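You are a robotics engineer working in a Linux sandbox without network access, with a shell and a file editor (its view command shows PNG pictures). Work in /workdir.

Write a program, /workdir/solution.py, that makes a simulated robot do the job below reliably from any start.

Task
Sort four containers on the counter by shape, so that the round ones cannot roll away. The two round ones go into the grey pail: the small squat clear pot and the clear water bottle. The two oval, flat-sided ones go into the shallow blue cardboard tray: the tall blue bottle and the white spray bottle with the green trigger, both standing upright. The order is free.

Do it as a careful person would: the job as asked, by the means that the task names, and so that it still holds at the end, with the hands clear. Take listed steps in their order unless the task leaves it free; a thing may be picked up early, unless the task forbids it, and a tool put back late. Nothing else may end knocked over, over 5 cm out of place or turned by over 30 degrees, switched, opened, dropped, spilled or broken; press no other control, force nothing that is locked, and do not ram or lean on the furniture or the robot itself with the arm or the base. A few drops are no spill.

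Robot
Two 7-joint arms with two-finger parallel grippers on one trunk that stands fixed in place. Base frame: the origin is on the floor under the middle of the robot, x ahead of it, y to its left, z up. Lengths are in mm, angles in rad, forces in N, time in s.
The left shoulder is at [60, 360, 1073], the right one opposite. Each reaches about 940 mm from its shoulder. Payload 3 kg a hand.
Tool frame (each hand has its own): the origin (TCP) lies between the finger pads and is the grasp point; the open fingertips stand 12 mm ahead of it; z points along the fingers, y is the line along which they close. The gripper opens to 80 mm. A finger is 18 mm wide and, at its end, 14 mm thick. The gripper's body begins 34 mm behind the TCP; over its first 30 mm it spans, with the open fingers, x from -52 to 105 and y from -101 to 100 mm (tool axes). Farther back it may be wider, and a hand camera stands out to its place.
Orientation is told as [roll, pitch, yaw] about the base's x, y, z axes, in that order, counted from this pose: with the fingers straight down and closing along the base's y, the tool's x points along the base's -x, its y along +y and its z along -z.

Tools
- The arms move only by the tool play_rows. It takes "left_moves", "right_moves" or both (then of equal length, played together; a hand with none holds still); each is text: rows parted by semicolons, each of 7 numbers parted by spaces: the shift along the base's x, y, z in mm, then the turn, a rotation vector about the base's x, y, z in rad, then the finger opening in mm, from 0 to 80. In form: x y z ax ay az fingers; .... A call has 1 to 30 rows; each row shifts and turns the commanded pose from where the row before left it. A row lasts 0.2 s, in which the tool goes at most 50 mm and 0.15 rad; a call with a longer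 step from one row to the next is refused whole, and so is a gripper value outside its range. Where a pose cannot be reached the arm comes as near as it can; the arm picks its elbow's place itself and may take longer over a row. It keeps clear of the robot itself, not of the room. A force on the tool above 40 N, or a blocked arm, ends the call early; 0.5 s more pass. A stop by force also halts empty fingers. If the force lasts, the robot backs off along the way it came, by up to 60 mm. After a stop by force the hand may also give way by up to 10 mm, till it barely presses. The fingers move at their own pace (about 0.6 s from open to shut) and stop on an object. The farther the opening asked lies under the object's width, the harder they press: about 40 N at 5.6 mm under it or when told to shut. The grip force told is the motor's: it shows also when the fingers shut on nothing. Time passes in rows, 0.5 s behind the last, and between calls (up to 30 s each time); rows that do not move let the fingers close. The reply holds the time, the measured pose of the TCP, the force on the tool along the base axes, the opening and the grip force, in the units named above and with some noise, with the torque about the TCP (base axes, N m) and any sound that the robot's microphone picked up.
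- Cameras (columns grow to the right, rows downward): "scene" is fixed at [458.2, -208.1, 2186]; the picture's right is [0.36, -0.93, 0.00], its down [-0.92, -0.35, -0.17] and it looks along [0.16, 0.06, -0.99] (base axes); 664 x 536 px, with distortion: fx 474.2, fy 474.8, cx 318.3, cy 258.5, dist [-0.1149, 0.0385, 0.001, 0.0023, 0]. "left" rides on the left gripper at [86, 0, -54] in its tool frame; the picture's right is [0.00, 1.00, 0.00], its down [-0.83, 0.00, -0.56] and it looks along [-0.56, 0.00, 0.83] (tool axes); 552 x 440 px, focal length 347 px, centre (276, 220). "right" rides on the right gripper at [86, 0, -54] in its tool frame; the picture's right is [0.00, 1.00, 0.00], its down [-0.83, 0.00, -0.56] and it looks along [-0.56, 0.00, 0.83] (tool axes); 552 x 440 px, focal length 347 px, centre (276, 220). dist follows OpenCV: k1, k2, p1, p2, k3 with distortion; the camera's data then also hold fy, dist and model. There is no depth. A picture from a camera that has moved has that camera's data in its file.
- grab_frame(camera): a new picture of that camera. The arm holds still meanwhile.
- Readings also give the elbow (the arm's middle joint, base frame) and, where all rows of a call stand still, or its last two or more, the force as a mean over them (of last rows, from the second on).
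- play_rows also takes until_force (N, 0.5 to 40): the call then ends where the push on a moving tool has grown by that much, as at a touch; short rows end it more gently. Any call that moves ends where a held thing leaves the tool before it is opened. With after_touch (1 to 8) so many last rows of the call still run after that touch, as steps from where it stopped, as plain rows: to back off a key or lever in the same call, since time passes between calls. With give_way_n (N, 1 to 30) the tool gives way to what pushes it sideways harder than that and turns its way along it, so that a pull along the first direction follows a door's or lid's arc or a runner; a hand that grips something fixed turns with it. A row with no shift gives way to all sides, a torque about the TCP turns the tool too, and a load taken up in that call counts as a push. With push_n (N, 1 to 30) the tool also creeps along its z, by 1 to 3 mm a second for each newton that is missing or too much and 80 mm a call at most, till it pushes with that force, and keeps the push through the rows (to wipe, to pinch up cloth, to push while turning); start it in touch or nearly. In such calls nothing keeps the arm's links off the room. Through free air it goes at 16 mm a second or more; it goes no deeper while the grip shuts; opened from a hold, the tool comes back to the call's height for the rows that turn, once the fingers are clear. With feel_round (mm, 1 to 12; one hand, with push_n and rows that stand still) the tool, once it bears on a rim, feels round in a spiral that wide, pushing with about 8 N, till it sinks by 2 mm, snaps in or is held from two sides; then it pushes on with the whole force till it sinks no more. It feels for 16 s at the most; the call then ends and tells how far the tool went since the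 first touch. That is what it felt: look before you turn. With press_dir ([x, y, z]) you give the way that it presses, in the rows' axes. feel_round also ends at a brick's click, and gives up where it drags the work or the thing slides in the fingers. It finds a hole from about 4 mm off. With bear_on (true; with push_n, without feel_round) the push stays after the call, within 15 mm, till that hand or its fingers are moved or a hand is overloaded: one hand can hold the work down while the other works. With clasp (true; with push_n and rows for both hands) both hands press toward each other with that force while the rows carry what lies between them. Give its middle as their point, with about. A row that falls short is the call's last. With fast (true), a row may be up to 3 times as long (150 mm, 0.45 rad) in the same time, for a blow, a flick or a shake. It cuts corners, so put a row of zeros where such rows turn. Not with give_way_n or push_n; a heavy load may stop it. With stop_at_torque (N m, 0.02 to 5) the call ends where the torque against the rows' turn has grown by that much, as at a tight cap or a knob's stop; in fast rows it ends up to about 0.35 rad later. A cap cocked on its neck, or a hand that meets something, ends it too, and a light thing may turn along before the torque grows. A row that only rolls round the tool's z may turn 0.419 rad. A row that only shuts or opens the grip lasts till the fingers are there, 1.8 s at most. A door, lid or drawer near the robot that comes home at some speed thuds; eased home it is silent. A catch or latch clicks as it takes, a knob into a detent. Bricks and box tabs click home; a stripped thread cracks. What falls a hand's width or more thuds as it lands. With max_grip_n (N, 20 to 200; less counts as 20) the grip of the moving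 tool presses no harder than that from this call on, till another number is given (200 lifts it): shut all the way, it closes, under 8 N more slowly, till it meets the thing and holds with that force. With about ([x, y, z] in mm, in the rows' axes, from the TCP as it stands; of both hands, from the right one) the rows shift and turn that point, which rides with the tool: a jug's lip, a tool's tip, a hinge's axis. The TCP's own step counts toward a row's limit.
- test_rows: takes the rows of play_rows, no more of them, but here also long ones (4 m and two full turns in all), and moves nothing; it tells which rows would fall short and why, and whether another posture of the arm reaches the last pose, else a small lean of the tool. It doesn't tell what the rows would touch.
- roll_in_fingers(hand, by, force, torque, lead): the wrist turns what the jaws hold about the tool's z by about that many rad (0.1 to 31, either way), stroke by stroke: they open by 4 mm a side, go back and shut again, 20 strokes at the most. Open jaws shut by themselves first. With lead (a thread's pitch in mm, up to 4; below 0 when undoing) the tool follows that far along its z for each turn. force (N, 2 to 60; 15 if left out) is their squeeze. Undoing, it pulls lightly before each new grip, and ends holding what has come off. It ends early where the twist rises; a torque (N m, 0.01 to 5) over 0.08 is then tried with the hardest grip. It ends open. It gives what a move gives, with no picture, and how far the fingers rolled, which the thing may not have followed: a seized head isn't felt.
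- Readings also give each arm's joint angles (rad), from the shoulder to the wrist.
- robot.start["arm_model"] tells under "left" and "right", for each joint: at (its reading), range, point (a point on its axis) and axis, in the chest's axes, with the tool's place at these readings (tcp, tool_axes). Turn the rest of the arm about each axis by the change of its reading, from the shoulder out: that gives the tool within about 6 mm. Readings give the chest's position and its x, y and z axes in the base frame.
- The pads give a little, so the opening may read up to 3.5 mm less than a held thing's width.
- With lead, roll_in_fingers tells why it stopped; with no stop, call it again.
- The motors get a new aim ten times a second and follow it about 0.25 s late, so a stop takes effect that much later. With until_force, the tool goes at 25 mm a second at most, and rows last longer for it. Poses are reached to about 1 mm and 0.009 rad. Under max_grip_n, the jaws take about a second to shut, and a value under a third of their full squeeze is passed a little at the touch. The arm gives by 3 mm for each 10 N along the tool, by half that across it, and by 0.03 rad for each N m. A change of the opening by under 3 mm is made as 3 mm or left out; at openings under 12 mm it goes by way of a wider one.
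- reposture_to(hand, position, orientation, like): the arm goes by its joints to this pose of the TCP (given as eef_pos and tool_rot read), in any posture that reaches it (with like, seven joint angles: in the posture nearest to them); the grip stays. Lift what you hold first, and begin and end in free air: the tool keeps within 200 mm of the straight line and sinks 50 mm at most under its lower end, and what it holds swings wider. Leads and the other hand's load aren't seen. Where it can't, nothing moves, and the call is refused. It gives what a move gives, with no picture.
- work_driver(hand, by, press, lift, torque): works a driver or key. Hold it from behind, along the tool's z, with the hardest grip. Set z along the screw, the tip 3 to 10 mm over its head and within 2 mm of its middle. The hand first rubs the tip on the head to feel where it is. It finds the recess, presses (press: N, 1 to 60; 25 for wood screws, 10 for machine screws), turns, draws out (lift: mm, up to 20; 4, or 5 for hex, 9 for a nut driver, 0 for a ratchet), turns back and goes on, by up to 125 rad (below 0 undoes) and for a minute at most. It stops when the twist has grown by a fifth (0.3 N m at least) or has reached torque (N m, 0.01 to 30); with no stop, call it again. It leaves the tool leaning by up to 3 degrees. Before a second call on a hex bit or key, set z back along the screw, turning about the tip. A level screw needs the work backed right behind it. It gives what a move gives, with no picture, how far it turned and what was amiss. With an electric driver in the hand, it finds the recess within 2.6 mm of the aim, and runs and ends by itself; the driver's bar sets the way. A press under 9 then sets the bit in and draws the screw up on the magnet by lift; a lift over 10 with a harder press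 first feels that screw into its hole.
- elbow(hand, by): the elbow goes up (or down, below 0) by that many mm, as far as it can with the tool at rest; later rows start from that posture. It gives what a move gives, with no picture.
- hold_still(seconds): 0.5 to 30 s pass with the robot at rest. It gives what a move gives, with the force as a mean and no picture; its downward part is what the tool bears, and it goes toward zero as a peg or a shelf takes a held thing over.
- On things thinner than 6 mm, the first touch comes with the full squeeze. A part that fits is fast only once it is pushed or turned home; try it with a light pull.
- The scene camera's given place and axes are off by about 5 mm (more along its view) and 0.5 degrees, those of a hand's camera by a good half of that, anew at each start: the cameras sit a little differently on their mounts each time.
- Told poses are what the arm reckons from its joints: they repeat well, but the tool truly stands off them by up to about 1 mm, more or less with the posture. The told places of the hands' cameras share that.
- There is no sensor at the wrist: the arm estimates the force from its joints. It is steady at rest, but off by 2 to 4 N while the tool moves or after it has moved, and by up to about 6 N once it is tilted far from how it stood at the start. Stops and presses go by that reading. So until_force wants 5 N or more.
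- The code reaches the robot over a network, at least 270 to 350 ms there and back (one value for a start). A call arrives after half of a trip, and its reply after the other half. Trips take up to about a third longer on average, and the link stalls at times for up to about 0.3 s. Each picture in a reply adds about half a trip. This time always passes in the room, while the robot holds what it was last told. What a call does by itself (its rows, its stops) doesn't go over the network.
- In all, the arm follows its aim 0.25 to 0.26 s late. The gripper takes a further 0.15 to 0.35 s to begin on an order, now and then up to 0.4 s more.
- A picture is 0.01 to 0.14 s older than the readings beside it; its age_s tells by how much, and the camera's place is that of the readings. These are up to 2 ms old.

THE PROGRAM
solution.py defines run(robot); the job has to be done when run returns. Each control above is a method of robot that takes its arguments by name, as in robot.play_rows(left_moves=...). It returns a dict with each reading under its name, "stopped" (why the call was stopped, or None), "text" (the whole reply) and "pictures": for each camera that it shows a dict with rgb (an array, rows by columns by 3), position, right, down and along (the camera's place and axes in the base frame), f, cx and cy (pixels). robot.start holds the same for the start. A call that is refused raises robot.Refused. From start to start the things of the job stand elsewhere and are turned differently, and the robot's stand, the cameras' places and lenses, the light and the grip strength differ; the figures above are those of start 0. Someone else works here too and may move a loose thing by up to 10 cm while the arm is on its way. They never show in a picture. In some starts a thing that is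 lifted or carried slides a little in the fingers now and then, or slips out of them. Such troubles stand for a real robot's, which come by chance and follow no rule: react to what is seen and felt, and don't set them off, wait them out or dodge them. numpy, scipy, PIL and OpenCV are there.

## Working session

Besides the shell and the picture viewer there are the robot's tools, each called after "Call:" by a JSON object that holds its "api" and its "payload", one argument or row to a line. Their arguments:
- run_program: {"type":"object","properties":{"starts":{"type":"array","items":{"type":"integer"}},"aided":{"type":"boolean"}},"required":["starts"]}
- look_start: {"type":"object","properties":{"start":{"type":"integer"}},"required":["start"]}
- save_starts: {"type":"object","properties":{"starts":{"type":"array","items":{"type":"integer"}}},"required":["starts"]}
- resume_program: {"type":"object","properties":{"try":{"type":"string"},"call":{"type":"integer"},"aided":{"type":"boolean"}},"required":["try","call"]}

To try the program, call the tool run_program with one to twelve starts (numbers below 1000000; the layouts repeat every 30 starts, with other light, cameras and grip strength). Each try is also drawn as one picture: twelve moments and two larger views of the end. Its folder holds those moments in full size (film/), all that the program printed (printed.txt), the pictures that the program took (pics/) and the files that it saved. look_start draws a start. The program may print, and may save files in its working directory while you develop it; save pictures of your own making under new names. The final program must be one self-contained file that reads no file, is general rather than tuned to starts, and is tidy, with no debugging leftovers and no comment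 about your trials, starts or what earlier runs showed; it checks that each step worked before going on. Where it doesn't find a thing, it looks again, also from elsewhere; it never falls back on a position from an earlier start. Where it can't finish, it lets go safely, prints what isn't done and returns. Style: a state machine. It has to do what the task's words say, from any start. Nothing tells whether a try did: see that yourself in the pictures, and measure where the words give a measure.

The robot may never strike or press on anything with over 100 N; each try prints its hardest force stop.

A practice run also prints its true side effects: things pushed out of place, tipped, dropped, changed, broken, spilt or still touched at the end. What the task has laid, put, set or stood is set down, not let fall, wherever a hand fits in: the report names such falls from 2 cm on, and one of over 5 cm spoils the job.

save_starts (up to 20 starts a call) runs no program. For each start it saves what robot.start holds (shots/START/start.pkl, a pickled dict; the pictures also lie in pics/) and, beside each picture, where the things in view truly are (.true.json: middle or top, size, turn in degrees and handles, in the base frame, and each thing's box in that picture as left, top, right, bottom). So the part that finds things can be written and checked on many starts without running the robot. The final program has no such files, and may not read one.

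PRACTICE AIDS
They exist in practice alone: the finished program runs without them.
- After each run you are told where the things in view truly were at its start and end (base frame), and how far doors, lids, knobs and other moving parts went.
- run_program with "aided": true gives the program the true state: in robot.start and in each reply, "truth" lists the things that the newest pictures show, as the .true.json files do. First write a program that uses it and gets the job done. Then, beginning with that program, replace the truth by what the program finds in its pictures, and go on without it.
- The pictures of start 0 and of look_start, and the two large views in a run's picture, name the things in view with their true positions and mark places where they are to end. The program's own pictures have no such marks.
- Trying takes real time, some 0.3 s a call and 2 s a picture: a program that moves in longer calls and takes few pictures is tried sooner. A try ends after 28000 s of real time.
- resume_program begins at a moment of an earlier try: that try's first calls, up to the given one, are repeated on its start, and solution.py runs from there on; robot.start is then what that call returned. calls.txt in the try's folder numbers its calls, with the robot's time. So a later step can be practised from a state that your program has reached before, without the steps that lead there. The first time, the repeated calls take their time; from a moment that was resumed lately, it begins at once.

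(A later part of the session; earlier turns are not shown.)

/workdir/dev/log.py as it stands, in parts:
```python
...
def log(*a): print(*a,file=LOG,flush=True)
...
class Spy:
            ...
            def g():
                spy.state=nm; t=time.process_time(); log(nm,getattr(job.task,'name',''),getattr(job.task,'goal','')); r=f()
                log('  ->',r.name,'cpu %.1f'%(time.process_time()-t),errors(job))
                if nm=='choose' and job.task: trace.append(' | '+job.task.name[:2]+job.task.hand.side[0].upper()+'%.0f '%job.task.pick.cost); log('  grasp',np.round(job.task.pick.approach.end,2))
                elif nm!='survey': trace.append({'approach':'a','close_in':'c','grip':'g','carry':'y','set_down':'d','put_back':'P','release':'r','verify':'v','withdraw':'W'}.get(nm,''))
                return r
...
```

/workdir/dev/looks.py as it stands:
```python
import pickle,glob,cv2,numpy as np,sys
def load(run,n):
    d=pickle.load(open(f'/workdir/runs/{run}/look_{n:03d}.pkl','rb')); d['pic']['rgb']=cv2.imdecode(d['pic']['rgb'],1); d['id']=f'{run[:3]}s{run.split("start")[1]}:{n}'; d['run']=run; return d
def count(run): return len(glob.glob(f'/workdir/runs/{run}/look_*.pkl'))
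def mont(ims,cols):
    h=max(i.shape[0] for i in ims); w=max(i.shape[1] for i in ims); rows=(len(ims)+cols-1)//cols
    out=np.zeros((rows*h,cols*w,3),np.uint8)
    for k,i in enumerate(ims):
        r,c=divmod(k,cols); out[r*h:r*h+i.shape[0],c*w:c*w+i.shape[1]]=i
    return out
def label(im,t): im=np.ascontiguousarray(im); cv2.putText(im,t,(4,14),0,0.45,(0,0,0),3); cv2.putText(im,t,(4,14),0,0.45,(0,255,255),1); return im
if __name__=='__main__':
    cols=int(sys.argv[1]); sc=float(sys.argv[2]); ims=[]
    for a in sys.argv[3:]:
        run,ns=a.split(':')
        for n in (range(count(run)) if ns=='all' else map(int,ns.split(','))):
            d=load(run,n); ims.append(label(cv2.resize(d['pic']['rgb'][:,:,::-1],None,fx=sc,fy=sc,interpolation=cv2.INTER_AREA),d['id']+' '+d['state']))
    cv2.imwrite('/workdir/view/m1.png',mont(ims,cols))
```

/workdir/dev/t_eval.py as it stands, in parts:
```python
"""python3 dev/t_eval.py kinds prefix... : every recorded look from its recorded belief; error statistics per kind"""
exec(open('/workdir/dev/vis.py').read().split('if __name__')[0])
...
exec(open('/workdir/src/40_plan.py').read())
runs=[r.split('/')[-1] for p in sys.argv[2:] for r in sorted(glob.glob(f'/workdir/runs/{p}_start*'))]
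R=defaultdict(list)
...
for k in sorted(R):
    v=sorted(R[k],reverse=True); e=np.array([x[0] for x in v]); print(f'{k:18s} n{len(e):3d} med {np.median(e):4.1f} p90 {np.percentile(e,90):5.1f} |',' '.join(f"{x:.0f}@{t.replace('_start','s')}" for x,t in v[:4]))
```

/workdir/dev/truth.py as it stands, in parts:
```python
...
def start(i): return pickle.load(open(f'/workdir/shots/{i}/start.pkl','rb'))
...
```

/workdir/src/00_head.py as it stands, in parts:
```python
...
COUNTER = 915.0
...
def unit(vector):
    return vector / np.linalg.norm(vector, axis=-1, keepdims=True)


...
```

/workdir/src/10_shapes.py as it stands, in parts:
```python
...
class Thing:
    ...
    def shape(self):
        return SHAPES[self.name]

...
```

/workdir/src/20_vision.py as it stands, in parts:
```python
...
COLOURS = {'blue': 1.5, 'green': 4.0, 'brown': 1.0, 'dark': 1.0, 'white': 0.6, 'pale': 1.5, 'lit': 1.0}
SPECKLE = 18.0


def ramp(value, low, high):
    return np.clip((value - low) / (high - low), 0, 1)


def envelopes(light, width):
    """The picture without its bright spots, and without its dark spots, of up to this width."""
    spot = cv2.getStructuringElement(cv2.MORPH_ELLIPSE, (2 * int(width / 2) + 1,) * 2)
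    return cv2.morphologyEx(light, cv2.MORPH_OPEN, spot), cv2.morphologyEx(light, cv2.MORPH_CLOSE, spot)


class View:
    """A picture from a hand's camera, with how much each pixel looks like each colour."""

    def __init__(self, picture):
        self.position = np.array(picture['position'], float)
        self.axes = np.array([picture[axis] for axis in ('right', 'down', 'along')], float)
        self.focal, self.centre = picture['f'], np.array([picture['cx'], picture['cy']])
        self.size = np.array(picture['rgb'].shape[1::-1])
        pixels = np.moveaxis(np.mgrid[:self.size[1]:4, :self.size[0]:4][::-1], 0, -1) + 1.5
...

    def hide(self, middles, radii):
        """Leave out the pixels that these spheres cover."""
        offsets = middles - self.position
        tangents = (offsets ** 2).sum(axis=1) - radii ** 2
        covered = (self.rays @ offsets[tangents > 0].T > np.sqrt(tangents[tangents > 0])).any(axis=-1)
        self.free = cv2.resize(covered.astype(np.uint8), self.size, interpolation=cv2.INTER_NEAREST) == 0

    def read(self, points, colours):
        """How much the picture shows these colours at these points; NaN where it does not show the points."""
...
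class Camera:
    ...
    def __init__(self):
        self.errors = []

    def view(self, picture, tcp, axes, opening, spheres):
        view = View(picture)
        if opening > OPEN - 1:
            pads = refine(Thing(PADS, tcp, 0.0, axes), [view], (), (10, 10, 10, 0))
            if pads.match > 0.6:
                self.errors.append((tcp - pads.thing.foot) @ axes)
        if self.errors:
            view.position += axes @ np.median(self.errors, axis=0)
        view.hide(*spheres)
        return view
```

```bash
cd /workdir; python3 dev/stats.py 021
```

```text
start46: S8 bl1/4 w5/1! w5/1 S6 sp1/0 w10/-0 S6 S6 S6 S6 S6 S6 wa2 w1 S4 cpu150
start47: bl0/-0 w5/-0 sp4/-0 w5/-0 cl0 w3 wa1 w3 S2{cl: 8} cpu44
start48: bl1/6 w11/-0 sp1/1 sp1/-0 w11/-0 cl0 w2 v9x1 S2{cl: 9} wa0 w2 S2{cl: 11} cpu53
start49: sp4/-1 w7/-0 bl1/4 w7/-0 <clo cl moved 93 t0> cl1! cl2 w2 wa1 w2 cpu58
start60: bl1/4 w9/0 sp1/-0 w9/0 cl1 w3 wa1 w3 S2{cl: 9} cpu46
start61: sp0/-0 w6/-0 bl1/4 w6/-0 cl1 w3 wa1 w3 cpu44
start62: bl1/-2 w9/0 sp2/1 w9/0 <clo cl moved 75 t0> cl1! cl1 w2 wa0 w2 cpu50
start63: bl1/-1 <SLIP grip> bl2/-1 w6/-0 sp2/-0 w6/-0 cl1 w2 v12x1 S2{cl: 12} wa1 w2 S2{cl: 12} cpu50
start64: bl1/4 w7/-0 sp1/-0 w7/-0 cl1 w3 wa1 w3 S2{pa: 8, cl: 9} cpu44
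start65: sp1/-1 w4/-1 bl1/1 w4/-1 cl1 w3 wa0 w3 cpu41
start66: bl0/-4 bl1/-3 w6/-0 sp2/-1 w6/-0 <clo cl moved 100 t0> cl100! cl1 w1 wa1 w1 cpu63
start67: bl0/-2 w9/0 sp1/0 w9/0 cl0 w1 wa0 w1 cpu46
```

```bash
cd /workdir; export OMP_NUM_THREADS=1 OPENBLAS_NUM_THREADS=1; grep -A3 "^approach clear" runs/021_start46/log.txt | head -8 | cut -c1-120; n=$(grep -A3 "^approach clear" runs/021_start46/log.txt | grep -m1 look | awk '{print $3}'); COLS=4 EV=1 python3 dev/t_fit.py cl 12 021_start46:$n 021_start46:$((n+1)),$((n+2)),$((n+3))
```

```text
approach clear pot pail
   111 t269 left [592.2, -72.9, 1026.3] F [0.9, -0.8, -0.2] o 80.0 0.1  
   112 look 44 left
  -> SURVEY cpu 0.2  tr 10/-0 bl 5/14 sp 2/1 wa 2 pa 1 cl 1
--
approach clear pot pail
   128 t320 left [593.1, -74.2, 1027.8] F [1.0, 0.2, -1.7] o 80.0 0.0  
   129 look 51 left
021_start46:44 ['44'] err [10.9  0.4  0. ] match 0.41 shown 565
021_start46:45,46,47 ['45', '46', '47'] err [0.8 1.9 0. ] match 0.37 shown 370
021_start46:45,46,47 ['45'] err [0.3 0.1 0. ] match 0.00 shown 120
021_start46:45,46,47 ['46'] err [0.8 1.9 0. ] match 0.92 shown 148
021_start46:45,46,47 ['47'] err [0.3 1.2 0. ] match 0.00 shown 102
```

View /workdir/view/m1.png

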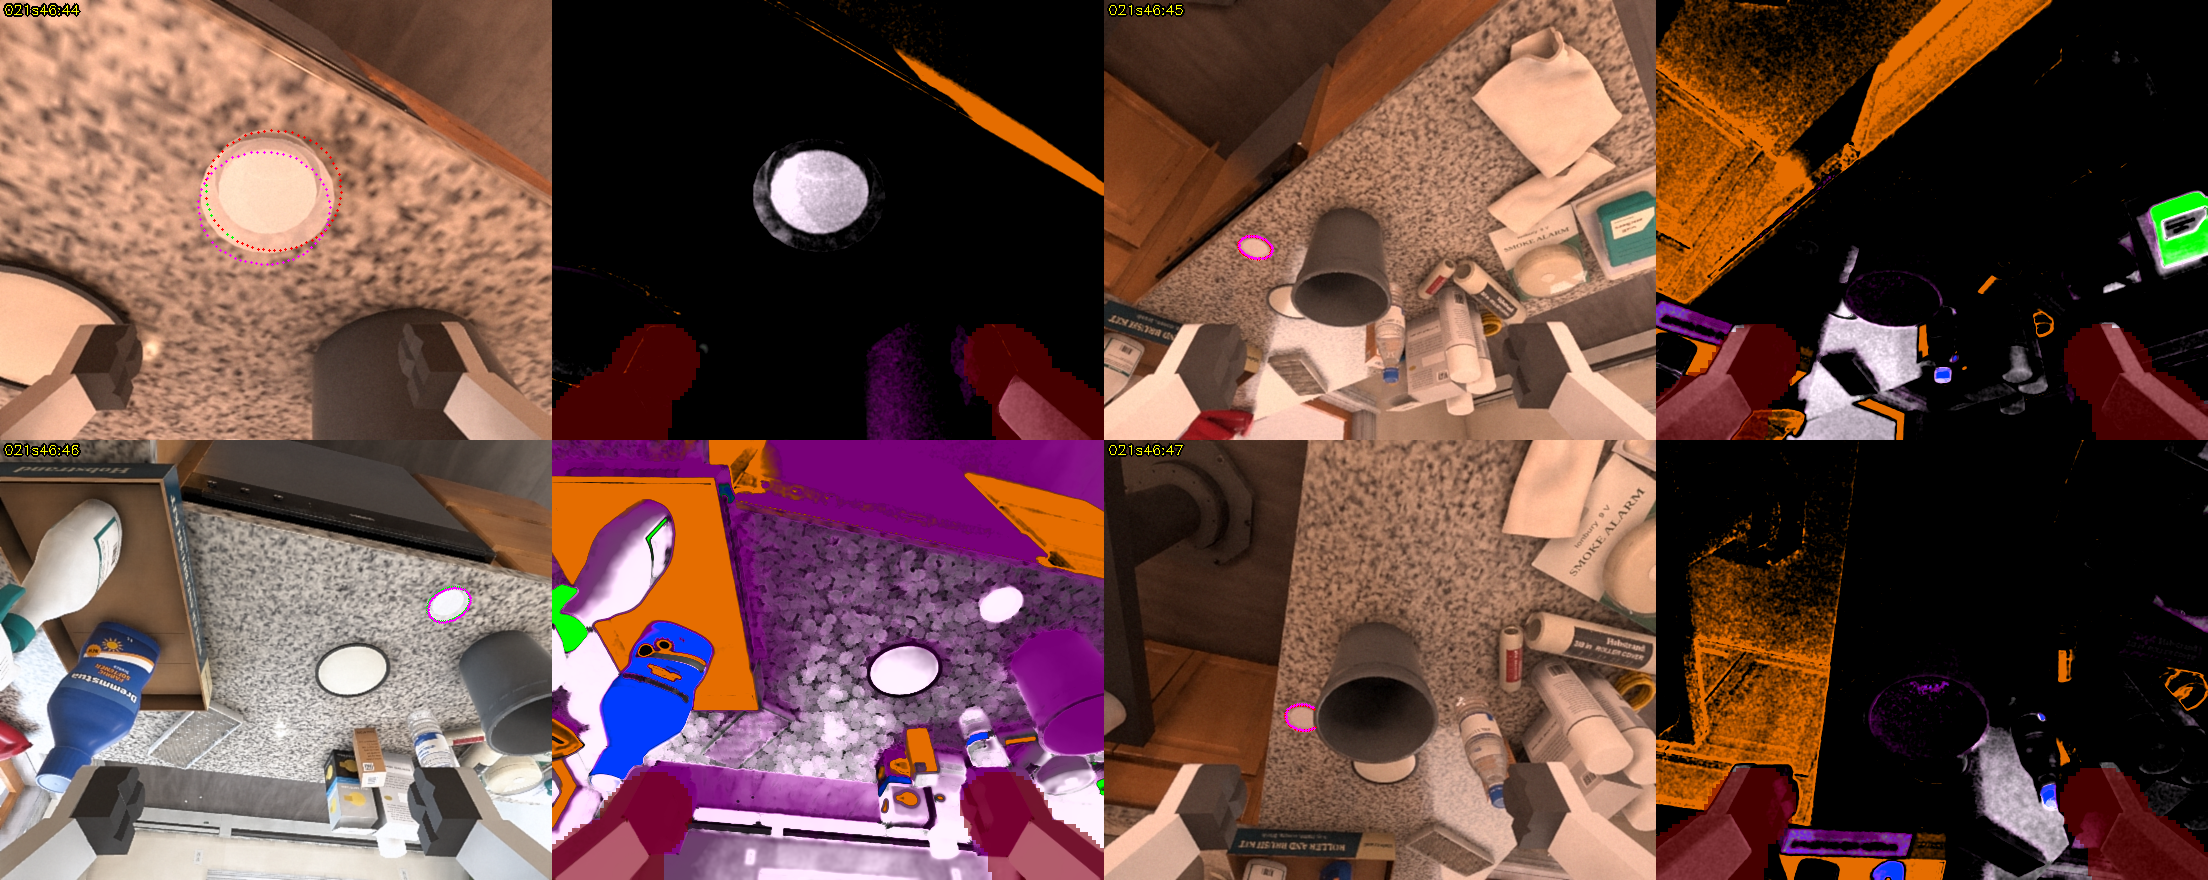

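Call:
{"api": "save_starts", "payload": {
  "starts": [90,91,92,93,94,95,96,97,98,99,100,101,102,103,104,105,106,107,108,109]
}}

```text
shots/90: start.pkl, pics/000_scene.true.json, pics/000_right.true.json, pics/000_left.true.json
shots/91: start.pkl, pics/000_scene.true.json, pics/000_right.true.json, pics/000_left.true.json
shots/92: start.pkl, pics/000_scene.true.json, pics/000_right.true.json, pics/000_left.true.json
shots/93: start.pkl, pics/000_scene.true.json, pics/000_right.true.json, pics/000_left.true.json
shots/94: start.pkl, pics/000_scene.true.json, pics/000_right.true.json, pics/000_left.true.json
shots/95: start.pkl, pics/000_scene.true.json, pics/000_right.true.json, pics/000_left.true.json
shots/96: start.pkl, pics/000_scene.true.json, pics/000_right.true.json, pics/000_left.true.json
shots/97: start.pkl, pics/000_scene.true.json, pics/000_right.true.json, pics/000_left.true.json
shots/98: start.pkl, pics/000_scene.true.json, pics/000_right.true.json, pics/000_left.true.json
shots/99: start.pkl, pics/000_scene.true.json, pics/000_right.true.json, pics/000_left.true.json
shots/100: start.pkl, pics/000_scene.true.json, pics/000_right.true.json, pics/000_left.true.json
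shots/101: start.pkl, pics/000_scene.true.json, pics/000_right.true.json, pics/000_left.true.json
shots/102: start.pkl, pics/000_scene.true.json, pics/000_right.true.json, pics/000_left.true.json
shots/103: start.pkl, pics/000_scene.true.json, pics/000_right.true.json, pics/000_left.true.json
shots/104: start.pkl, pics/000_scene.true.json, pics/000_right.true.json, pics/000_left.true.json
shots/105: start.pkl, pics/000_scene.true.json, pics/000_right.true.json, pics/000_left.true.json
shots/106: start.pkl, pics/000_scene.true.json, pics/000_right.true.json, pics/000_left.true.json
shots/107: start.pkl, pics/000_scene.true.json, pics/000_right.true.json, pics/000_left.true.json
shots/108: start.pkl, pics/000_scene.true.json, pics/000_right.true.json, pics/000_left.true.json
shots/109: start.pkl, pics/000_scene.true.json, pics/000_right.true.json, pics/000_left.true.json
```

Call:
{"api": "save_starts", "payload": {
  "starts": [120,121,122,123,124,125,126,127,128,129,130,131,132,133,134,135,136,137,138,139]
}}

```text
shots/120: start.pkl, pics/000_scene.true.json, pics/000_right.true.json, pics/000_left.true.json
shots/121: start.pkl, pics/000_scene.true.json, pics/000_right.true.json, pics/000_left.true.json
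shots/122: start.pkl, pics/000_scene.true.json, pics/000_right.true.json, pics/000_left.true.json
shots/123: start.pkl, pics/000_scene.true.json, pics/000_right.true.json, pics/000_left.true.json
shots/124: start.pkl, pics/000_scene.true.json, pics/000_right.true.json, pics/000_left.true.json
shots/125: start.pkl, pics/000_scene.true.json, pics/000_right.true.json, pics/000_left.true.json
shots/126: start.pkl, pics/000_scene.true.json, pics/000_right.true.json, pics/000_left.true.json
shots/127: start.pkl, pics/000_scene.true.json, pics/000_right.true.json, pics/000_left.true.json
shots/128: start.pkl, pics/000_scene.true.json, pics/000_right.true.json, pics/000_left.true.json
shots/129: start.pkl, pics/000_scene.true.json, pics/000_right.true.json, pics/000_left.true.json
shots/130: start.pkl, pics/000_scene.true.json, pics/000_right.true.json, pics/000_left.true.json
shots/131: start.pkl, pics/000_scene.true.json, pics/000_right.true.json, pics/000_left.true.json
shots/132: start.pkl, pics/000_scene.true.json, pics/000_right.true.json, pics/000_left.true.json
shots/133: start.pkl, pics/000_scene.true.json, pics/000_right.true.json, pics/000_left.true.json
shots/134: start.pkl, pics/000_scene.true.json, pics/000_right.true.json, pics/000_left.true.json
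shots/135: start.pkl, pics/000_scene.true.json, pics/000_right.true.json, pics/000_left.true.json
shots/136: start.pkl, pics/000_scene.true.json, pics/000_right.true.json, pics/000_left.true.json
shots/137: start.pkl, pics/000_scene.true.json, pics/000_right.true.json, pics/000_left.true.json
shots/138: start.pkl, pics/000_scene.true.json, pics/000_right.true.json, pics/000_left.true.json
shots/139: start.pkl, pics/000_scene.true.json, pics/000_right.true.json, pics/000_left.true.json
```

Call:
{"api": "save_starts", "payload": {
  "starts": [150,151,152,153,154,155,156,157,158,159,160,161,162,163,164,165,166,167,168,169]
}}

```text
shots/150: start.pkl, pics/000_scene.true.json, pics/000_right.true.json, pics/000_left.true.json
shots/151: start.pkl, pics/000_scene.true.json, pics/000_right.true.json, pics/000_left.true.json
shots/152: start.pkl, pics/000_scene.true.json, pics/000_right.true.json, pics/000_left.true.json
shots/153: start.pkl, pics/000_scene.true.json, pics/000_right.true.json, pics/000_left.true.json
shots/154: start.pkl, pics/000_scene.true.json, pics/000_right.true.json, pics/000_left.true.json
shots/155: start.pkl, pics/000_scene.true.json, pics/000_right.true.json, pics/000_left.true.json
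shots/156: start.pkl, pics/000_scene.true.json, pics/000_right.true.json, pics/000_left.true.json
shots/157: start.pkl, pics/000_scene.true.json, pics/000_right.true.json, pics/000_left.true.json
shots/158: start.pkl, pics/000_scene.true.json, pics/000_right.true.json, pics/000_left.true.json
shots/159: start.pkl, pics/000_scene.true.json, pics/000_right.true.json, pics/000_left.true.json
shots/160: start.pkl, pics/000_scene.true.json, pics/000_right.true.json, pics/000_left.true.json
shots/161: start.pkl, pics/000_scene.true.json, pics/000_right.true.json, pics/000_left.true.json
shots/162: start.pkl, pics/000_scene.true.json, pics/000_right.true.json, pics/000_left.true.json
shots/163: start.pkl, pics/000_scene.true.json, pics/000_right.true.json, pics/000_left.true.json
shots/164: start.pkl, pics/000_scene.true.json, pics/000_right.true.json, pics/000_left.true.json
shots/165: start.pkl, pics/000_scene.true.json, pics/000_right.true.json, pics/000_left.true.json
shots/166: start.pkl, pics/000_scene.true.json, pics/000_right.true.json, pics/000_left.true.json
shots/167: start.pkl, pics/000_scene.true.json, pics/000_right.true.json, pics/000_left.true.json
shots/168: start.pkl, pics/000_scene.true.json, pics/000_right.true.json, pics/000_left.true.json
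shots/169: start.pkl, pics/000_scene.true.json, pics/000_right.true.json, pics/000_left.true.json
```

Call:
{"api": "save_starts", "payload": {
  "starts": [180,181,182,183,184,185,186,187,188,189,190,191,192,193,194,195,196,197,198,199]
}}

```text
shots/180: start.pkl, pics/000_scene.true.json, pics/000_right.true.json, pics/000_left.true.json
shots/181: start.pkl, pics/000_scene.true.json, pics/000_right.true.json, pics/000_left.true.json
shots/182: start.pkl, pics/000_scene.true.json, pics/000_right.true.json, pics/000_left.true.json
shots/183: start.pkl, pics/000_scene.true.json, pics/000_right.true.json, pics/000_left.true.json
shots/184: start.pkl, pics/000_scene.true.json, pics/000_right.true.json, pics/000_left.true.json
shots/185: start.pkl, pics/000_scene.true.json, pics/000_right.true.json, pics/000_left.true.json
shots/186: start.pkl, pics/000_scene.true.json, pics/000_right.true.json, pics/000_left.true.json
shots/187: start.pkl, pics/000_scene.true.json, pics/000_right.true.json, pics/000_left.true.json
shots/188: start.pkl, pics/000_scene.true.json, pics/000_right.true.json, pics/000_left.true.json
shots/189: start.pkl, pics/000_scene.true.json, pics/000_right.true.json, pics/000_left.true.json
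shots/190: start.pkl, pics/000_scene.true.json, pics/000_right.true.json, pics/000_left.true.json
shots/191: start.pkl, pics/000_scene.true.json, pics/000_right.true.json, pics/000_left.true.json
shots/192: start.pkl, pics/000_scene.true.json, pics/000_right.true.json, pics/000_left.true.json
shots/193: start.pkl, pics/000_scene.true.json, pics/000_right.true.json, pics/000_left.true.json
shots/194: start.pkl, pics/000_scene.true.json, pics/000_right.true.json, pics/000_left.true.json
shots/195: start.pkl, pics/000_scene.true.json, pics/000_right.true.json, pics/000_left.true.json
shots/196: start.pkl, pics/000_scene.true.json, pics/000_right.true.json, pics/000_left.true.json
shots/197: start.pkl, pics/000_scene.true.json, pics/000_right.true.json, pics/000_left.true.json
shots/198: start.pkl, pics/000_scene.true.json, pics/000_right.true.json, pics/000_left.true.json
shots/199: start.pkl, pics/000_scene.true.json, pics/000_right.true.json, pics/000_left.true.json
```

Call:
{"api": "save_starts", "payload": {
  "starts": [210,211,212,213,214,215,216,217,218,219,220,221,222,223,224,225,226,227,228,229]
}}

```text
shots/210: start.pkl, pics/000_scene.true.json, pics/000_right.true.json, pics/000_left.true.json
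shots/211: start.pkl, pics/000_scene.true.json, pics/000_right.true.json, pics/000_left.true.json
shots/212: start.pkl, pics/000_scene.true.json, pics/000_right.true.json, pics/000_left.true.json
shots/213: start.pkl, pics/000_scene.true.json, pics/000_right.true.json, pics/000_left.true.json
shots/214: start.pkl, pics/000_scene.true.json, pics/000_right.true.json, pics/000_left.true.json
shots/215: start.pkl, pics/000_scene.true.json, pics/000_right.true.json, pics/000_left.true.json
shots/216: start.pkl, pics/000_scene.true.json, pics/000_right.true.json, pics/000_left.true.json
shots/217: start.pkl, pics/000_scene.true.json, pics/000_right.true.json, pics/000_left.true.json
shots/218: start.pkl, pics/000_scene.true.json, pics/000_right.true.json, pics/000_left.true.json
shots/219: start.pkl, pics/000_scene.true.json, pics/000_right.true.json, pics/000_left.true.json
shots/220: start.pkl, pics/000_scene.true.json, pics/000_right.true.json, pics/000_left.true.json
shots/221: start.pkl, pics/000_scene.true.json, pics/000_right.true.json, pics/000_left.true.json
shots/222: start.pkl, pics/000_scene.true.json, pics/000_right.true.json, pics/000_left.true.json
shots/223: start.pkl, pics/000_scene.true.json, pics/000_right.true.json, pics/000_left.true.json
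shots/224: start.pkl, pics/000_scene.true.json, pics/000_right.true.json, pics/000_left.true.json
shots/225: start.pkl, pics/000_scene.true.json, pics/000_right.true.json, pics/000_left.true.json
shots/226: start.pkl, pics/000_scene.true.json, pics/000_right.true.json, pics/000_left.true.json
shots/227: start.pkl, pics/000_scene.true.json, pics/000_right.true.json, pics/000_left.true.json
shots/228: start.pkl, pics/000_scene.true.json, pics/000_right.true.json, pics/000_left.true.json
shots/229: start.pkl, pics/000_scene.true.json, pics/000_right.true.json, pics/000_left.true.json
```

```bash
cd /workdir; export OMP_NUM_THREADS=1 OPENBLAS_NUM_THREADS=1; cat > dev/t_cams.py <<'E'
import pickle,glob,cv2,numpy as np,sys
sys.path.insert(0,'/workdir/dev'); from looks import mont,label
R=[]
for f in glob.glob('/workdir/shots/*/start.pkl'):
    s=pickle.load(open(f,'rb')); i=int(f.split('/')[-2])
    for c in('left','right'):
        p=s['pictures'][c]; im=p['rgb']; L=np.log(cv2.GaussianBlur(im.astype(np.float32),(0,0),1.5)+8)
        yy,xx=np.mgrid[:440,:552]; rays=np.dstack([xx-p['cx'],yy-p['cy'],0*xx+p['f']])@np.array([p['right'],p['down'],p['along']]); sp=np.array(p['position'])+rays*((p['position'][2]-915)/np.maximum(-rays[...,2],30))[...,None]
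        m=(sp[...,0]>520)&(sp[...,0]<950)&(np.abs(sp[...,1])<420); x=L[m]; g=im.astype(np.float32)
        ch=g[...,0]-g[...,1]; noise=np.median(np.abs(ch-cv2.GaussianBlur(ch,(0,0),2))[m])
        gl=g.mean(2); sharp=np.std((cv2.GaussianBlur(gl,(0,0),0.7)-cv2.GaussianBlur(gl,(0,0),1.4))[m])/np.std((cv2.GaussianBlur(gl,(0,0),1.4)-cv2.GaussianBlur(gl,(0,0),4))[m])
        R.append((f'{i}{c[0]}',im,[np.median(x[:,0]-x[:,2]),np.median(x[:,1]-(x[:,0]+x[:,2])/2),np.exp(np.median(x[:,1]))-8,noise,sharp,(im[m].max(1)>250).mean(),p['f']]))
A=np.array([r[2] for r in R]); np.set_printoptions(precision=2,suppress=True,linewidth=200)
print(len(R),'r-b g-m level noise sharp clipped f'); print(np.percentile(A,[0,2,10,50,90,98,100],axis=0))
ims=[]
for k,sg in((0,1),(0,-1),(1,1),(1,-1),(2,1),(2,-1),(3,1),(4,-1),(4,1),(5,1)):
    for j in np.argsort(-sg*A[:,k])[:2]: ims.append(label(cv2.resize(R[j][1][:,:,::-1],None,fx=.7,fy=.7,interpolation=cv2.INTER_AREA),f'{R[j][0]} k{k} {A[j,k]:.2f}'))
cv2.imwrite('/workdir/view/m1.png',mont(ims,5))
E
python3 dev/t_cams.py
```

```text
240 r-b g-m level noise sharp clipped f
[[ -0.06  -0.02  73.41   0.42   0.43   0.   346.8 ]
 [ -0.02  -0.01 110.15   0.47   0.44   0.   346.8 ]
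 [  0.03  -0.   121.15   0.52   0.48   0.   346.8 ]
 [  0.1    0.01 139.38   0.72   0.58   0.   346.8 ]
 [  0.17   0.03 165.29   1.05   0.7    0.07 346.8 ]
 [  0.24   0.04 177.49   1.18   0.74   0.11 346.8 ]
 [  0.27   0.04 203.38   1.35   0.8    0.2  346.8 ]]
```

View /workdir/view/m1.png

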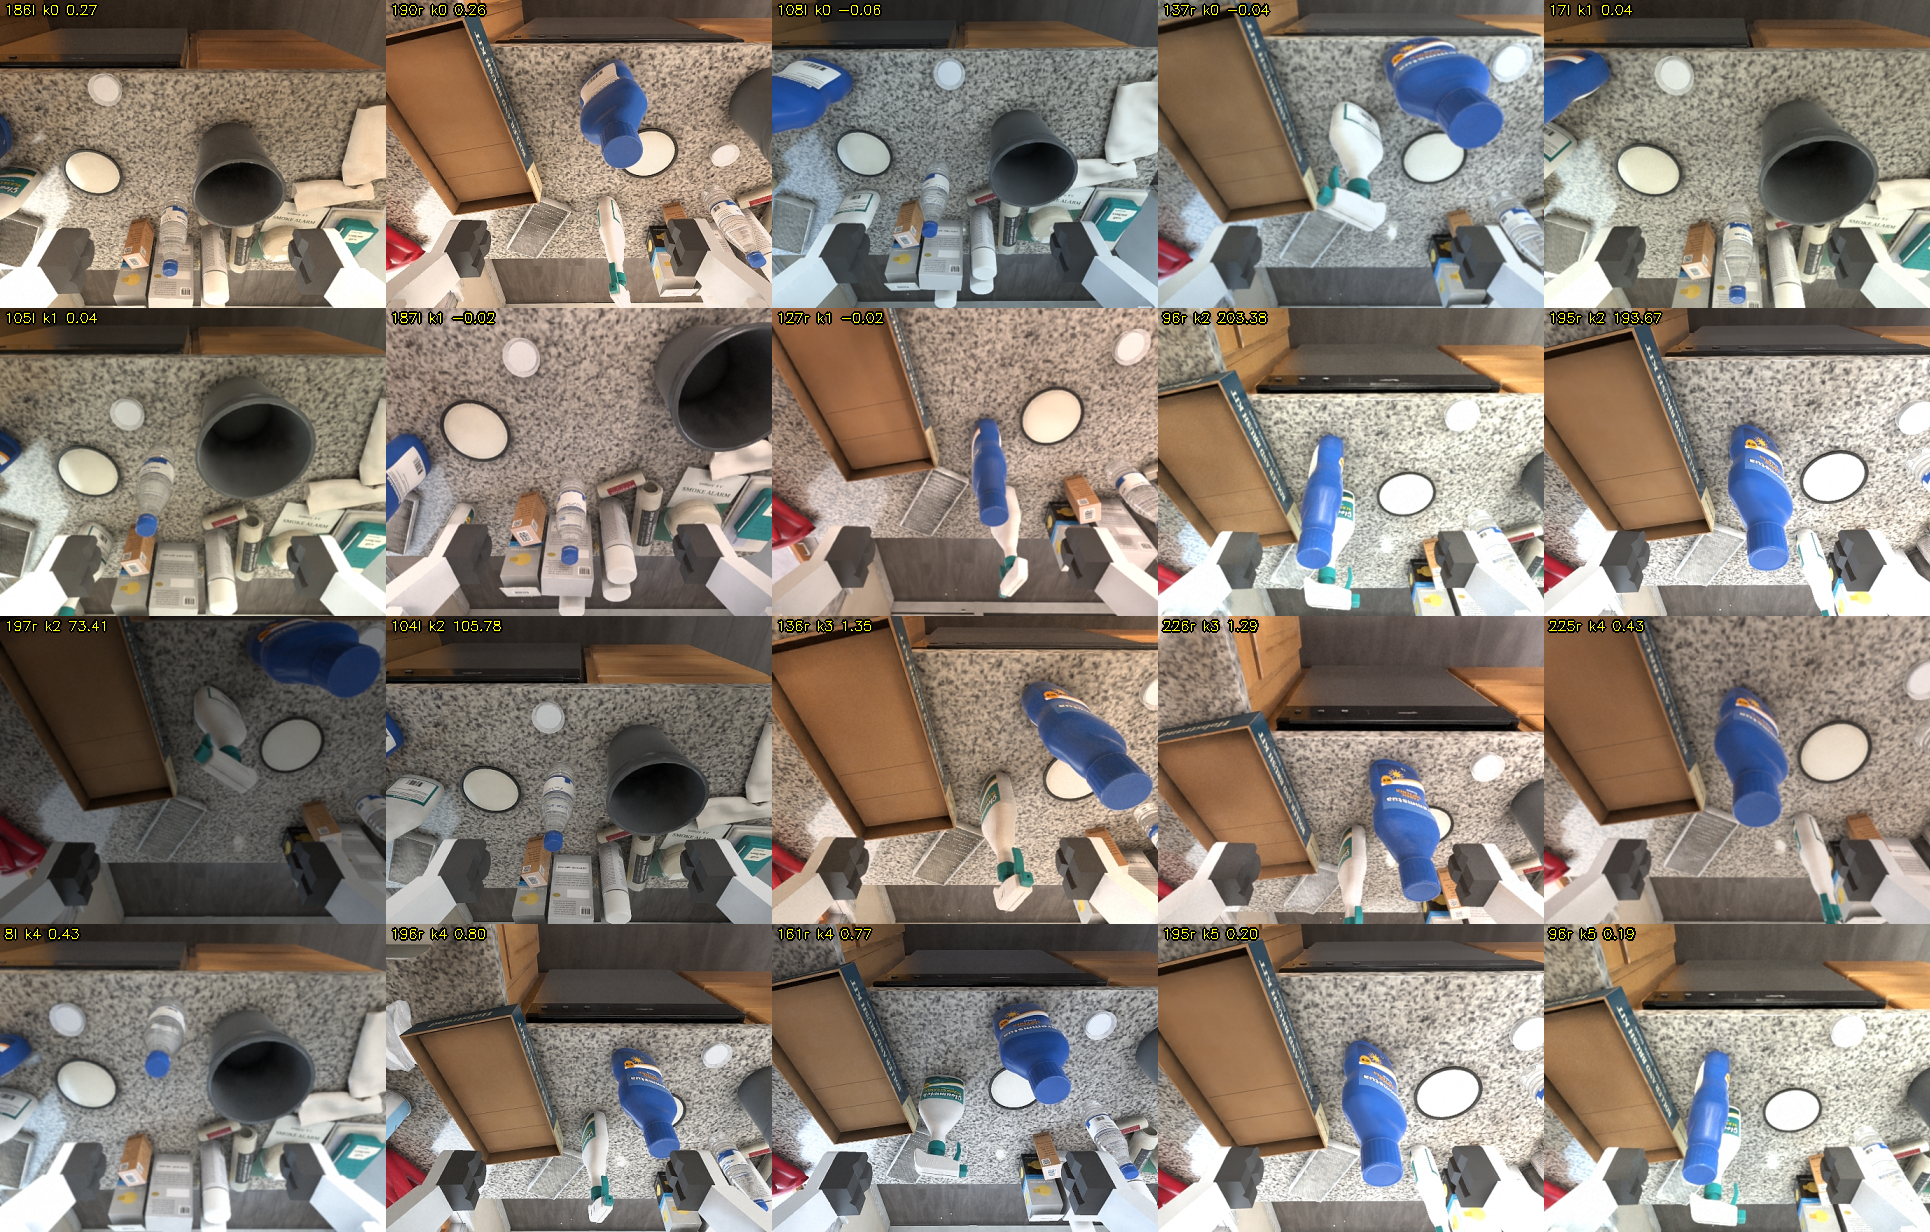

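```bash
cd /workdir; export OMP_NUM_THREADS=1 OPENBLAS_NUM_THREADS=1; cat > /tmp/t.py <<'E'
import sys; sys.path.insert(0,'/workdir/dev'); from looks import *
for run in ('021_start46','021_start47','021_start62'):
  for side in ('left','right'):
    out=[]
    for n in range(min(count(run),75)):
        d=load(run,n)
        if d['side']!=side: continue
        p=d['pic']; im=p['rgb']; L=np.log(cv2.GaussianBlur(im.astype(np.float32),(0,0),1.5)+8)
        yy,xx=np.mgrid[:440,:552]; rays=np.dstack([xx-p['cx'],yy-p['cy'],0*xx+p['f']])@np.array([p['right'],p['down'],p['along']]); sp=np.array(p['position'])+rays*((p['position'][2]-915)/np.maximum(-rays[...,2],30))[...,None]
        m=(sp[...,0]>520)&(sp[...,0]<950)&(np.abs(sp[...,1])<420); x=L[m]
        if len(x): out.append('%s%.2f/%.0f'%(d['state'][0],np.median(x[:,0]-x[:,2]),np.exp(np.median(x[:,1]))-8))
    print(run,side,' '.join(out[:24]))
E
python3 /tmp/t.py
```

```text
021_start46 left s0.51/110 s0.50/119 s0.50/109 s0.49/118 c0.48/112 c0.48/117 s0.52/104 s0.50/115 s0.50/112 c0.48/118 s0.52/101 s0.50/115 s0.49/125 a0.48/134 s0.52/112 s0.51/101 s0.49/126 a0.48/122 s0.51/120 s0.51/109 s0.49/127 a0.48/119 s0.52/114 s0.50/115
021_start46 right s0.07/129 s0.08/115 s0.06/129 s0.06/135 a0.06/105 c0.05/117 c0.03/112 g0.01/113 c0.05/116 c0.06/109 c0.02/114 c0.02/121 c0.01/112 c0.02/121 c0.01/120 v0.05/109 s0.09/154 s0.09/146 s0.09/157 a0.04/158 c0.04/149 c0.04/155 g0.05/154 c0.05/148
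021_start47 left s0.16/131 s0.15/128 c0.14/118 s0.17/125 c0.14/127 s0.17/113 a0.16/133 c0.15/149 c0.12/147 c0.06/42 v0.14/111 s0.17/114 a0.06/165 c0.11/159 c0.11/138 g0.05/183 c-0.01/187 c0.02/183 c0.02/172 c0.13/146 c0.13/142 v0.11/107 s0.16/126
021_start47 right s0.09/138 s0.09/138 a0.09/124 c0.08/125 c0.06/106 g0.05/102 c0.02/94 c0.10/127 c0.07/153 c0.07/156 v0.07/162 s0.11/148 a0.11/149 c0.11/152 c0.11/144 g0.11/141 c0.11/130 c0.11/147 c0.12/134 c0.12/136 v0.11/155 s0.11/141 c0.11/136 s0.11/152
021_start62 left s0.06/132 s0.09/138 c0.09/161 s0.07/129 c0.08/151 s0.06/132 a0.09/135 c0.11/132 c0.10/135 a0.09/143 c0.09/127 c0.11/108 c0.08/145 v0.04/106 s0.06/144 a0.10/146 c0.10/147 c0.09/153 g0.09/144 c0.09/147 c0.09/140 c0.05/145 c0.05/149 v0.05/132
021_start62 right s0.08/148 s0.08/153 a0.08/150 c0.07/144 c0.06/131 g0.05/146 c0.07/142 c0.07/147 c0.08/150 c0.07/163 v0.08/167 s0.09/159 c0.07/188 c0.08/170 c0.07/178 c0.07/178 v0.07/178 s0.09/180 c0.09/155 s0.09/157 c0.09/157 s0.09/171
```

```bash
cd /workdir; export OMP_NUM_THREADS=1 OPENBLAS_NUM_THREADS=1; python3 - <<'E'
p='src/20_vision.py'; s=open(p).read()
old=s[s.index('class View:'):s.index('    def hide(')]
new='''def colour_maps(logs, level, speckle):
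    """How much each pixel looks like each of the COLOURS, given the counter's level and its speckles' size."""
    red, green, blue = np.moveaxis(logs - level, 2, 0)
    light, grey = (red + green + blue) / 3, ramp(np.ptp(logs, axis=2), 0.4, 0.25)
    cool = ramp(cv2.GaussianBlur(blue - red, (0, 0), 1.2), -0.02, 0.05)
    darkest, brightest = envelopes(light, speckle)
    smooth = ramp(brightest - darkest, 0.4, 0.05)
    finely_darkest, finely_brightest = envelopes(light, speckle / 2)
    finely_smooth = ramp(finely_brightest - finely_darkest, 0.25, 0.03)
    maps = {'blue': 1.4 * ramp(blue - np.maximum(red, green), 0.16, 0.38),
            'green': 1.4 * ramp(green - red, 0.22, 0.55) * ramp(blue - green, 0.25, 0.13),
            'brown': 1.4 * ramp(red - blue, 0.18, 0.4) * ramp(red - blue, 1.05, 0.75),
            'dark': 3.4 * grey * ramp(brightest - 0.35 * smooth, 0.3, -0.9),
            'white': 5.0 * grey * ramp(finely_darkest + 0.2 * finely_smooth, -0.6, 0.8),
            'pale': 1.5 * grey * cool * ramp(darkest + 0.4 * smooth, -0.1, 0.5),
            'lit': 1.5 * light}
    return np.stack([maps[colour] for colour in COLOURS])


class View:
    """A picture from a hand's camera. Unless the camera's colour cast is given, it is taken from the counter."""

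    def __init__(self, picture, cast=None):
        self.position = np.array(picture['position'], float)
        self.axes = np.array([picture[axis] for axis in ('right', 'down', 'along')], float)
        self.focal, self.centre = picture['f'], np.array([picture['cx'], picture['cy']])
        self.size = np.array(picture['rgb'].shape[1::-1])
        pixels = np.moveaxis(np.mgrid[:self.size[1]:4, :self.size[0]:4][::-1], 0, -1) + 1.5
        self.rays = unit(np.dstack([pixels - self.centre, np.full(pixels.shape[:2], self.focal)])) @ self.axes
        self.free = np.ones(self.size[::-1], bool)

        logs = np.log(cv2.GaussianBlur(picture['rgb'].astype(np.float32), (0, 0), 0.7) + BLACK)
        ranges = (self.position[2] - COUNTER) / np.maximum(-self.rays[..., 2], 0.2)
        spots = self.position + self.rays * ranges[..., None]
        counter = (spots[..., 0] > 480) & (spots[..., 0] < 950) & (np.abs(spots[..., 1]) < 450)
        if cast is None:
            samples = logs[::4, ::4][counter]
            cast = np.median(samples - samples[:, 1:2], axis=0) - COUNTER_TINT
        self.cast = cast
        logs = np.minimum(logs - cast, np.log(255 + BLACK) - cast.max())

        samples = logs[::4, ::4]
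        counter &= np.ptp(samples, axis=2) < 0.25
        if counter.sum() < 300:
            counter[:] = True
        counter &= samples[..., 1] > np.percentile(samples[counter, 1], 92) - 1.0
        speckle = np.clip(self.focal * SPECKLE / np.median(ranges[counter]), 6, 40)
        self.colours = colour_maps(logs, np.median(samples[counter], axis=0), speckle)

'''
s=s.replace(old,new)
s=s.replace("SPECKLE = 18.0\n","SPECKLE, COUNTER_TINT = 18.0, np.array([0.04, 0.0, -0.06], np.float32)\nBLACK = 8.0\n")
s=s.replace("        self.errors = []\n","        self.errors, self.cast = [], None\n")
s=s.replace("        view = View(picture)\n","        view = View(picture, self.cast)\n        self.cast = view.cast\n")
open(p,'w').write(s)
p='dev/looks.py'; s=open(p).read()
s=s.replace("d['id']=f'","d['pic']['rgb']=degrade(d['pic']['rgb']); d['id']=f'")
s=s.replace("def load(","""import os
def degrade(im):
    spec=os.environ.get('DEG')
    if not spec: return im
    k=dict((a.split('=')[0],float(a.split('=')[1])) for a in spec.split(',')); x=im.astype(np.float32)
    if 'blur' in k: x=cv2.GaussianBlur(x,(0,0),k['blur'])
    x=x*k.get('gain',1)*np.exp(np.array([k.get('rb',0)/2,k.get('gm',0),-k.get('rb',0)/2]))
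    if 'noise' in k: x=x+np.random.default_rng(0).normal(0,k['noise'],x.shape)
    return np.clip(x,0,255).astype(np.uint8)
def load(""")
open(p,'w').write(s)
p='dev/t_eval.py'; s=open(p).read()
s=s.replace("f'/workdir/runs/{p}_start*'","f'/workdir/runs/{p}' if '_' in p else f'/workdir/runs/{p}_start*'")
open(p,'w').write(s)
E
python3 dev/t_eval.py "first,hover,near,verify,watch" 021
```

```text
first bl           n 12 med  1.4 p90   2.6 | 3@021s60:0 3@021s61:0 2@021s67:0 2@021s46:0
first cl           n 12 med  1.9 p90   3.5 | 4@021s60:0 4@021s65:0 3@021s61:0 3@021s47:0
first pa           n 12 med  2.4 p90   3.3 | 4@021s65:0 3@021s61:0 3@021s60:0 3@021s47:0
first sp           n 12 med  2.4 p90   5.3 | 6@021s63:0 6@021s60:0 4@021s65:0 3@021s61:0
first tr           n 12 med  6.6 p90   9.2 | 11@021s48:0 9@021s67:0 9@021s62:0 9@021s46:0
first wa           n 12 med  2.2 p90   2.7 | 4@021s60:0 3@021s49:0 3@021s61:0 3@021s64:0
hover bl           n 14 med  0.9 p90   1.5 | 2@021s63:9 1@021s65:16 1@021s66:11 1@021s49:16
hover cl           n 19 med  0.9 p90   1.4 | 1@021s46:72 1@021s46:44 1@021s65:28 1@021s61:28
hover sp           n 13 med  1.8 p90   3.5 | 4@021s49:4 4@021s47:16 3@021s63:21 2@021s48:16
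hover wa           n 12 med  0.8 p90   1.1 | 1@021s46:79 1@021s47:36 1@021s65:36 1@021s64:36
moved hover cl     n  3 med  1.2 p90 799.4 | 999@021s66:38 1@021s49:30 1@021s62:30
moved near cl      n  3 med 999.0 p90 999.0 | 999@021s66:37 999@021s62:29 999@021s49:29
near bl            n 14 med  1.3 p90   2.3 | 3@021s63:5 2@021s60:5 2@021s63:10 2@021s64:5
near cl            n 11 med  0.8 p90   1.0 | 1@021s49:32 1@021s66:42 1@021s60:30 1@021s64:29
near sp            n 13 med  1.8 p90   3.8 | 6@021s49:5 4@021s48:17 3@021s65:5 3@021s62:17
near wa            n 12 med  0.5 p90   1.1 | 1@021s46:80 1@021s49:40 1@021s60:38 1@021s66:50
verify bl          n 13 med  1.1 p90   1.6 | 2@021s66:20 2@021s46:21 2@021s65:25 2@021s49:25
verify cl          n  9 med  1.6 p90   2.3 | 3@021s64:33 2@021s60:34 2@021s66:46 2@021s61:33
verify cl edge     n  2 med  1.6 p90   2.4 | 3@021s63:39 1@021s48:41
verify sp          n 13 med  1.8 p90   4.0 | 999@021s48:33 4@021s49:13 4@021s47:25 4@021s64:25
verify wa          n 12 med  2.1 p90   3.0 | 3@021s60:47 3@021s48:53 3@021s67:47 3@021s49:49
watch bl           n 13 med  6.7 p90   8.4 | 9@021s60:11 8@021s67:11 8@021s48:11 8@021s49:23
watch cl           n 11 med  2.1 p90   6.3 | 9@021s49:34 6@021s65:31 5@021s47:31 4@021s60:32
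watch sp           n 12 med  6.9 p90   9.4 | 10@021s66:31 9@021s49:11 9@021s48:31 8@021s67:24
watch wa           n 12 med  3.6 p90   4.5 | 6@021s48:51 5@021s60:45 4@021s64:43 4@021s46:87
```

```bash
cd /workdir; export OMP_NUM_THREADS=1 OPENBLAS_NUM_THREADS=1; python3 - <<'E'
p='dev/t_eval.py'; s=open(p).read()
s=s.replace("e=np.array([x[0] for x in v]); print(","e=np.array([x[0] for x in v])\n    if os.environ.get('BAD'):\n        lim=16 if k[-2:]=='tr' or k[:5]=='watch' else 5 if k[:5]=='hover' else 10; b=[(x,t) for x,t in v if x>lim]\n        if b and k[:5]!='moved': print(f'  {k} {len(b)}/{len(v)}',' '.join(f\"{x:.0f}@{t.replace('_start','s')}\" for x,t in b[:3]))\n        continue\n    print(")
open(p,'w').write(s)
E
cat > dev/stress.sh <<'E'
#!/bin/sh
export OMP_NUM_THREADS=1 OPENBLAS_NUM_THREADS=1
k=$1; shift
for d in "$@"; do echo "== $d"; BAD=1 DEG=$d python3 /workdir/dev/t_eval.py "$k" 020_start32 020_start35 020_start36 020_start37 020_start38 020_start39 020_start41 020_start43 021_start60 021_start61; done
E
chmod +x dev/stress.sh; timeout 570 dev/stress.sh first,hover,near,verify rb=-0.55 rb=0.45 gm=0.2 gm=-0.2 gain=0.4 gain=1.5 blur=1.8 noise=10
```

```text
== rb=-0.55
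== rb=0.45
== gm=0.2
== gm=-0.2
== gain=0.4
== gain=1.5
  hover sp 1/10 999@020s32:16
== blur=1.8
```

```bash
cd /workdir; (dev/stress.sh first,hover,near,verify blur=1.8 noise=10 gain=1.8 gain=1.4,rb=-0.4 gain=1.3,rb=0.45 gain=0.4,noise=5 > /tmp/stress.txt 2>&1 &) ; grep -l "left the tool" runs/*/log.txt runs/*/printed.txt 2>/dev/null; for f in $(grep -l "left the tool" runs/01[5-9]*/log.txt runs/02*/log.txt); do echo "== $f"; grep -B7 -A2 "left the tool" $f | grep -v -e look -e '->.*cpu' | cut -c1-125; done | head -90
```

```text
runs/016_start4/log.txt
runs/017_start12/log.txt
runs/017_start14/log.txt
runs/019_start4/log.txt
runs/021_start63/log.txt
runs/006_start6/printed.txt
runs/016_start4/printed.txt
runs/017_start12/printed.txt
runs/017_start14/printed.txt
runs/019_start4/printed.txt
runs/021_start63/printed.txt
== runs/016_start4/log.txt
   41 t78 right [876.3, -237.5, 1192.9] F [-2.9, -0.5, -0.5] o 79.8 0.1  
   43 t81 right [890.5, -235.4, 1159.4] F [-2.2, -0.6, 0.3] o 79.8 0.1  
grip spray bottle tray
   45 t83 right [890.3, -235.3, 1159.7] F [-2.0, -0.2, 0.6] o 24.1 32.6  
   46 t85 right [889.9, -235.3, 1199.8] F [-1.2, -0.4, 1.0] o 0.0 26.0 stopped in row 5 (right hand): the held thing left the
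withdraw spray bottle tray
== runs/017_start12/log.txt
   41 t80 right [782.2, -191.3, 1194.3] F [1.6, 0.9, -0.9] o 80.0 0.1  
   43 t83 right [787.3, -196.6, 1159.5] F [1.0, 1.6, 0.9] o 80.0 0.0  
grip spray bottle tray
   45 t86 right [787.0, -196.6, 1159.6] F [0.6, 1.9, 1.3] o 24.0 30.9  
   46 t88 right [786.9, -196.8, 1200.4] F [2.1, 2.8, -2.7] o 0.0 23.0 stopped in row 5 (right hand): the held thing left the 
      truth spray bottle [ 787. -196.  915.] -> [ 770. -205.  914.] yaw 125 tilt 4
== runs/017_start14/log.txt
   13 t28 right [596.8, -364.3, 1198.6] F [0.0, 1.5, 0.5] o 80.0 0.1  
   15 t31 right [605.6, -364.8, 1165.1] F [-0.5, 1.0, -2.2] o 80.0 0.0  
grip blue bottle tray
   17 t33 right [605.6, -364.7, 1165.2] F [0.0, 0.3, 0.4] o 49.0 19.9  
   18 t35 right [606.1, -365.2, 1205.5] F [-0.1, 1.0, -1.2] o 14.0 0.1 stopped in row 5 (right hand): the held thing left the
withdraw blue bottle tray
== runs/019_start4/log.txt
      truth spray bottle [ 890. -234.  915.] -> [ 887. -235.  916.] yaw 5 tilt 3
carry spray bottle tray
   49 t109 right [613.6, -469.8, 1200.4] F [-1.6, -1.6, -7.4] o 23.7 33.6  
      truth spray bottle [ 887. -235.  916.] -> [ 608. -471.  917.] yaw 10 tilt 2
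   51 t111 right [615.4, -470.1, 1256.9] F [-1.3, -0.3, -0.7] o 0.0 25.1 stopped in row 3 (right hand): the held thing left t
      truth spray bottle [ 609. -471.  917.] -> [ 598. -473.  913.] yaw 11 tilt 8
== runs/021_start63/log.txt
   13 t41 right [706.9, -382.5, 1197.1] F [0.3, -1.5, 0.3] o 80.0 0.0  
   15 t44 right [718.7, -385.1, 1165.6] F [-0.1, -0.8, 0.4] o 80.0 0.0  
grip blue bottle tray
   17 t46 right [718.5, -384.5, 1165.5] F [-0.1, -0.1, 0.0] o 48.8 26.0  
   18 t48 right [718.4, -385.2, 1205.7] F [1.2, -2.1, 0.8] o 18.1 0.0 stopped in row 5 (right hand): the held thing left the 
withdraw blue bottle tray
```

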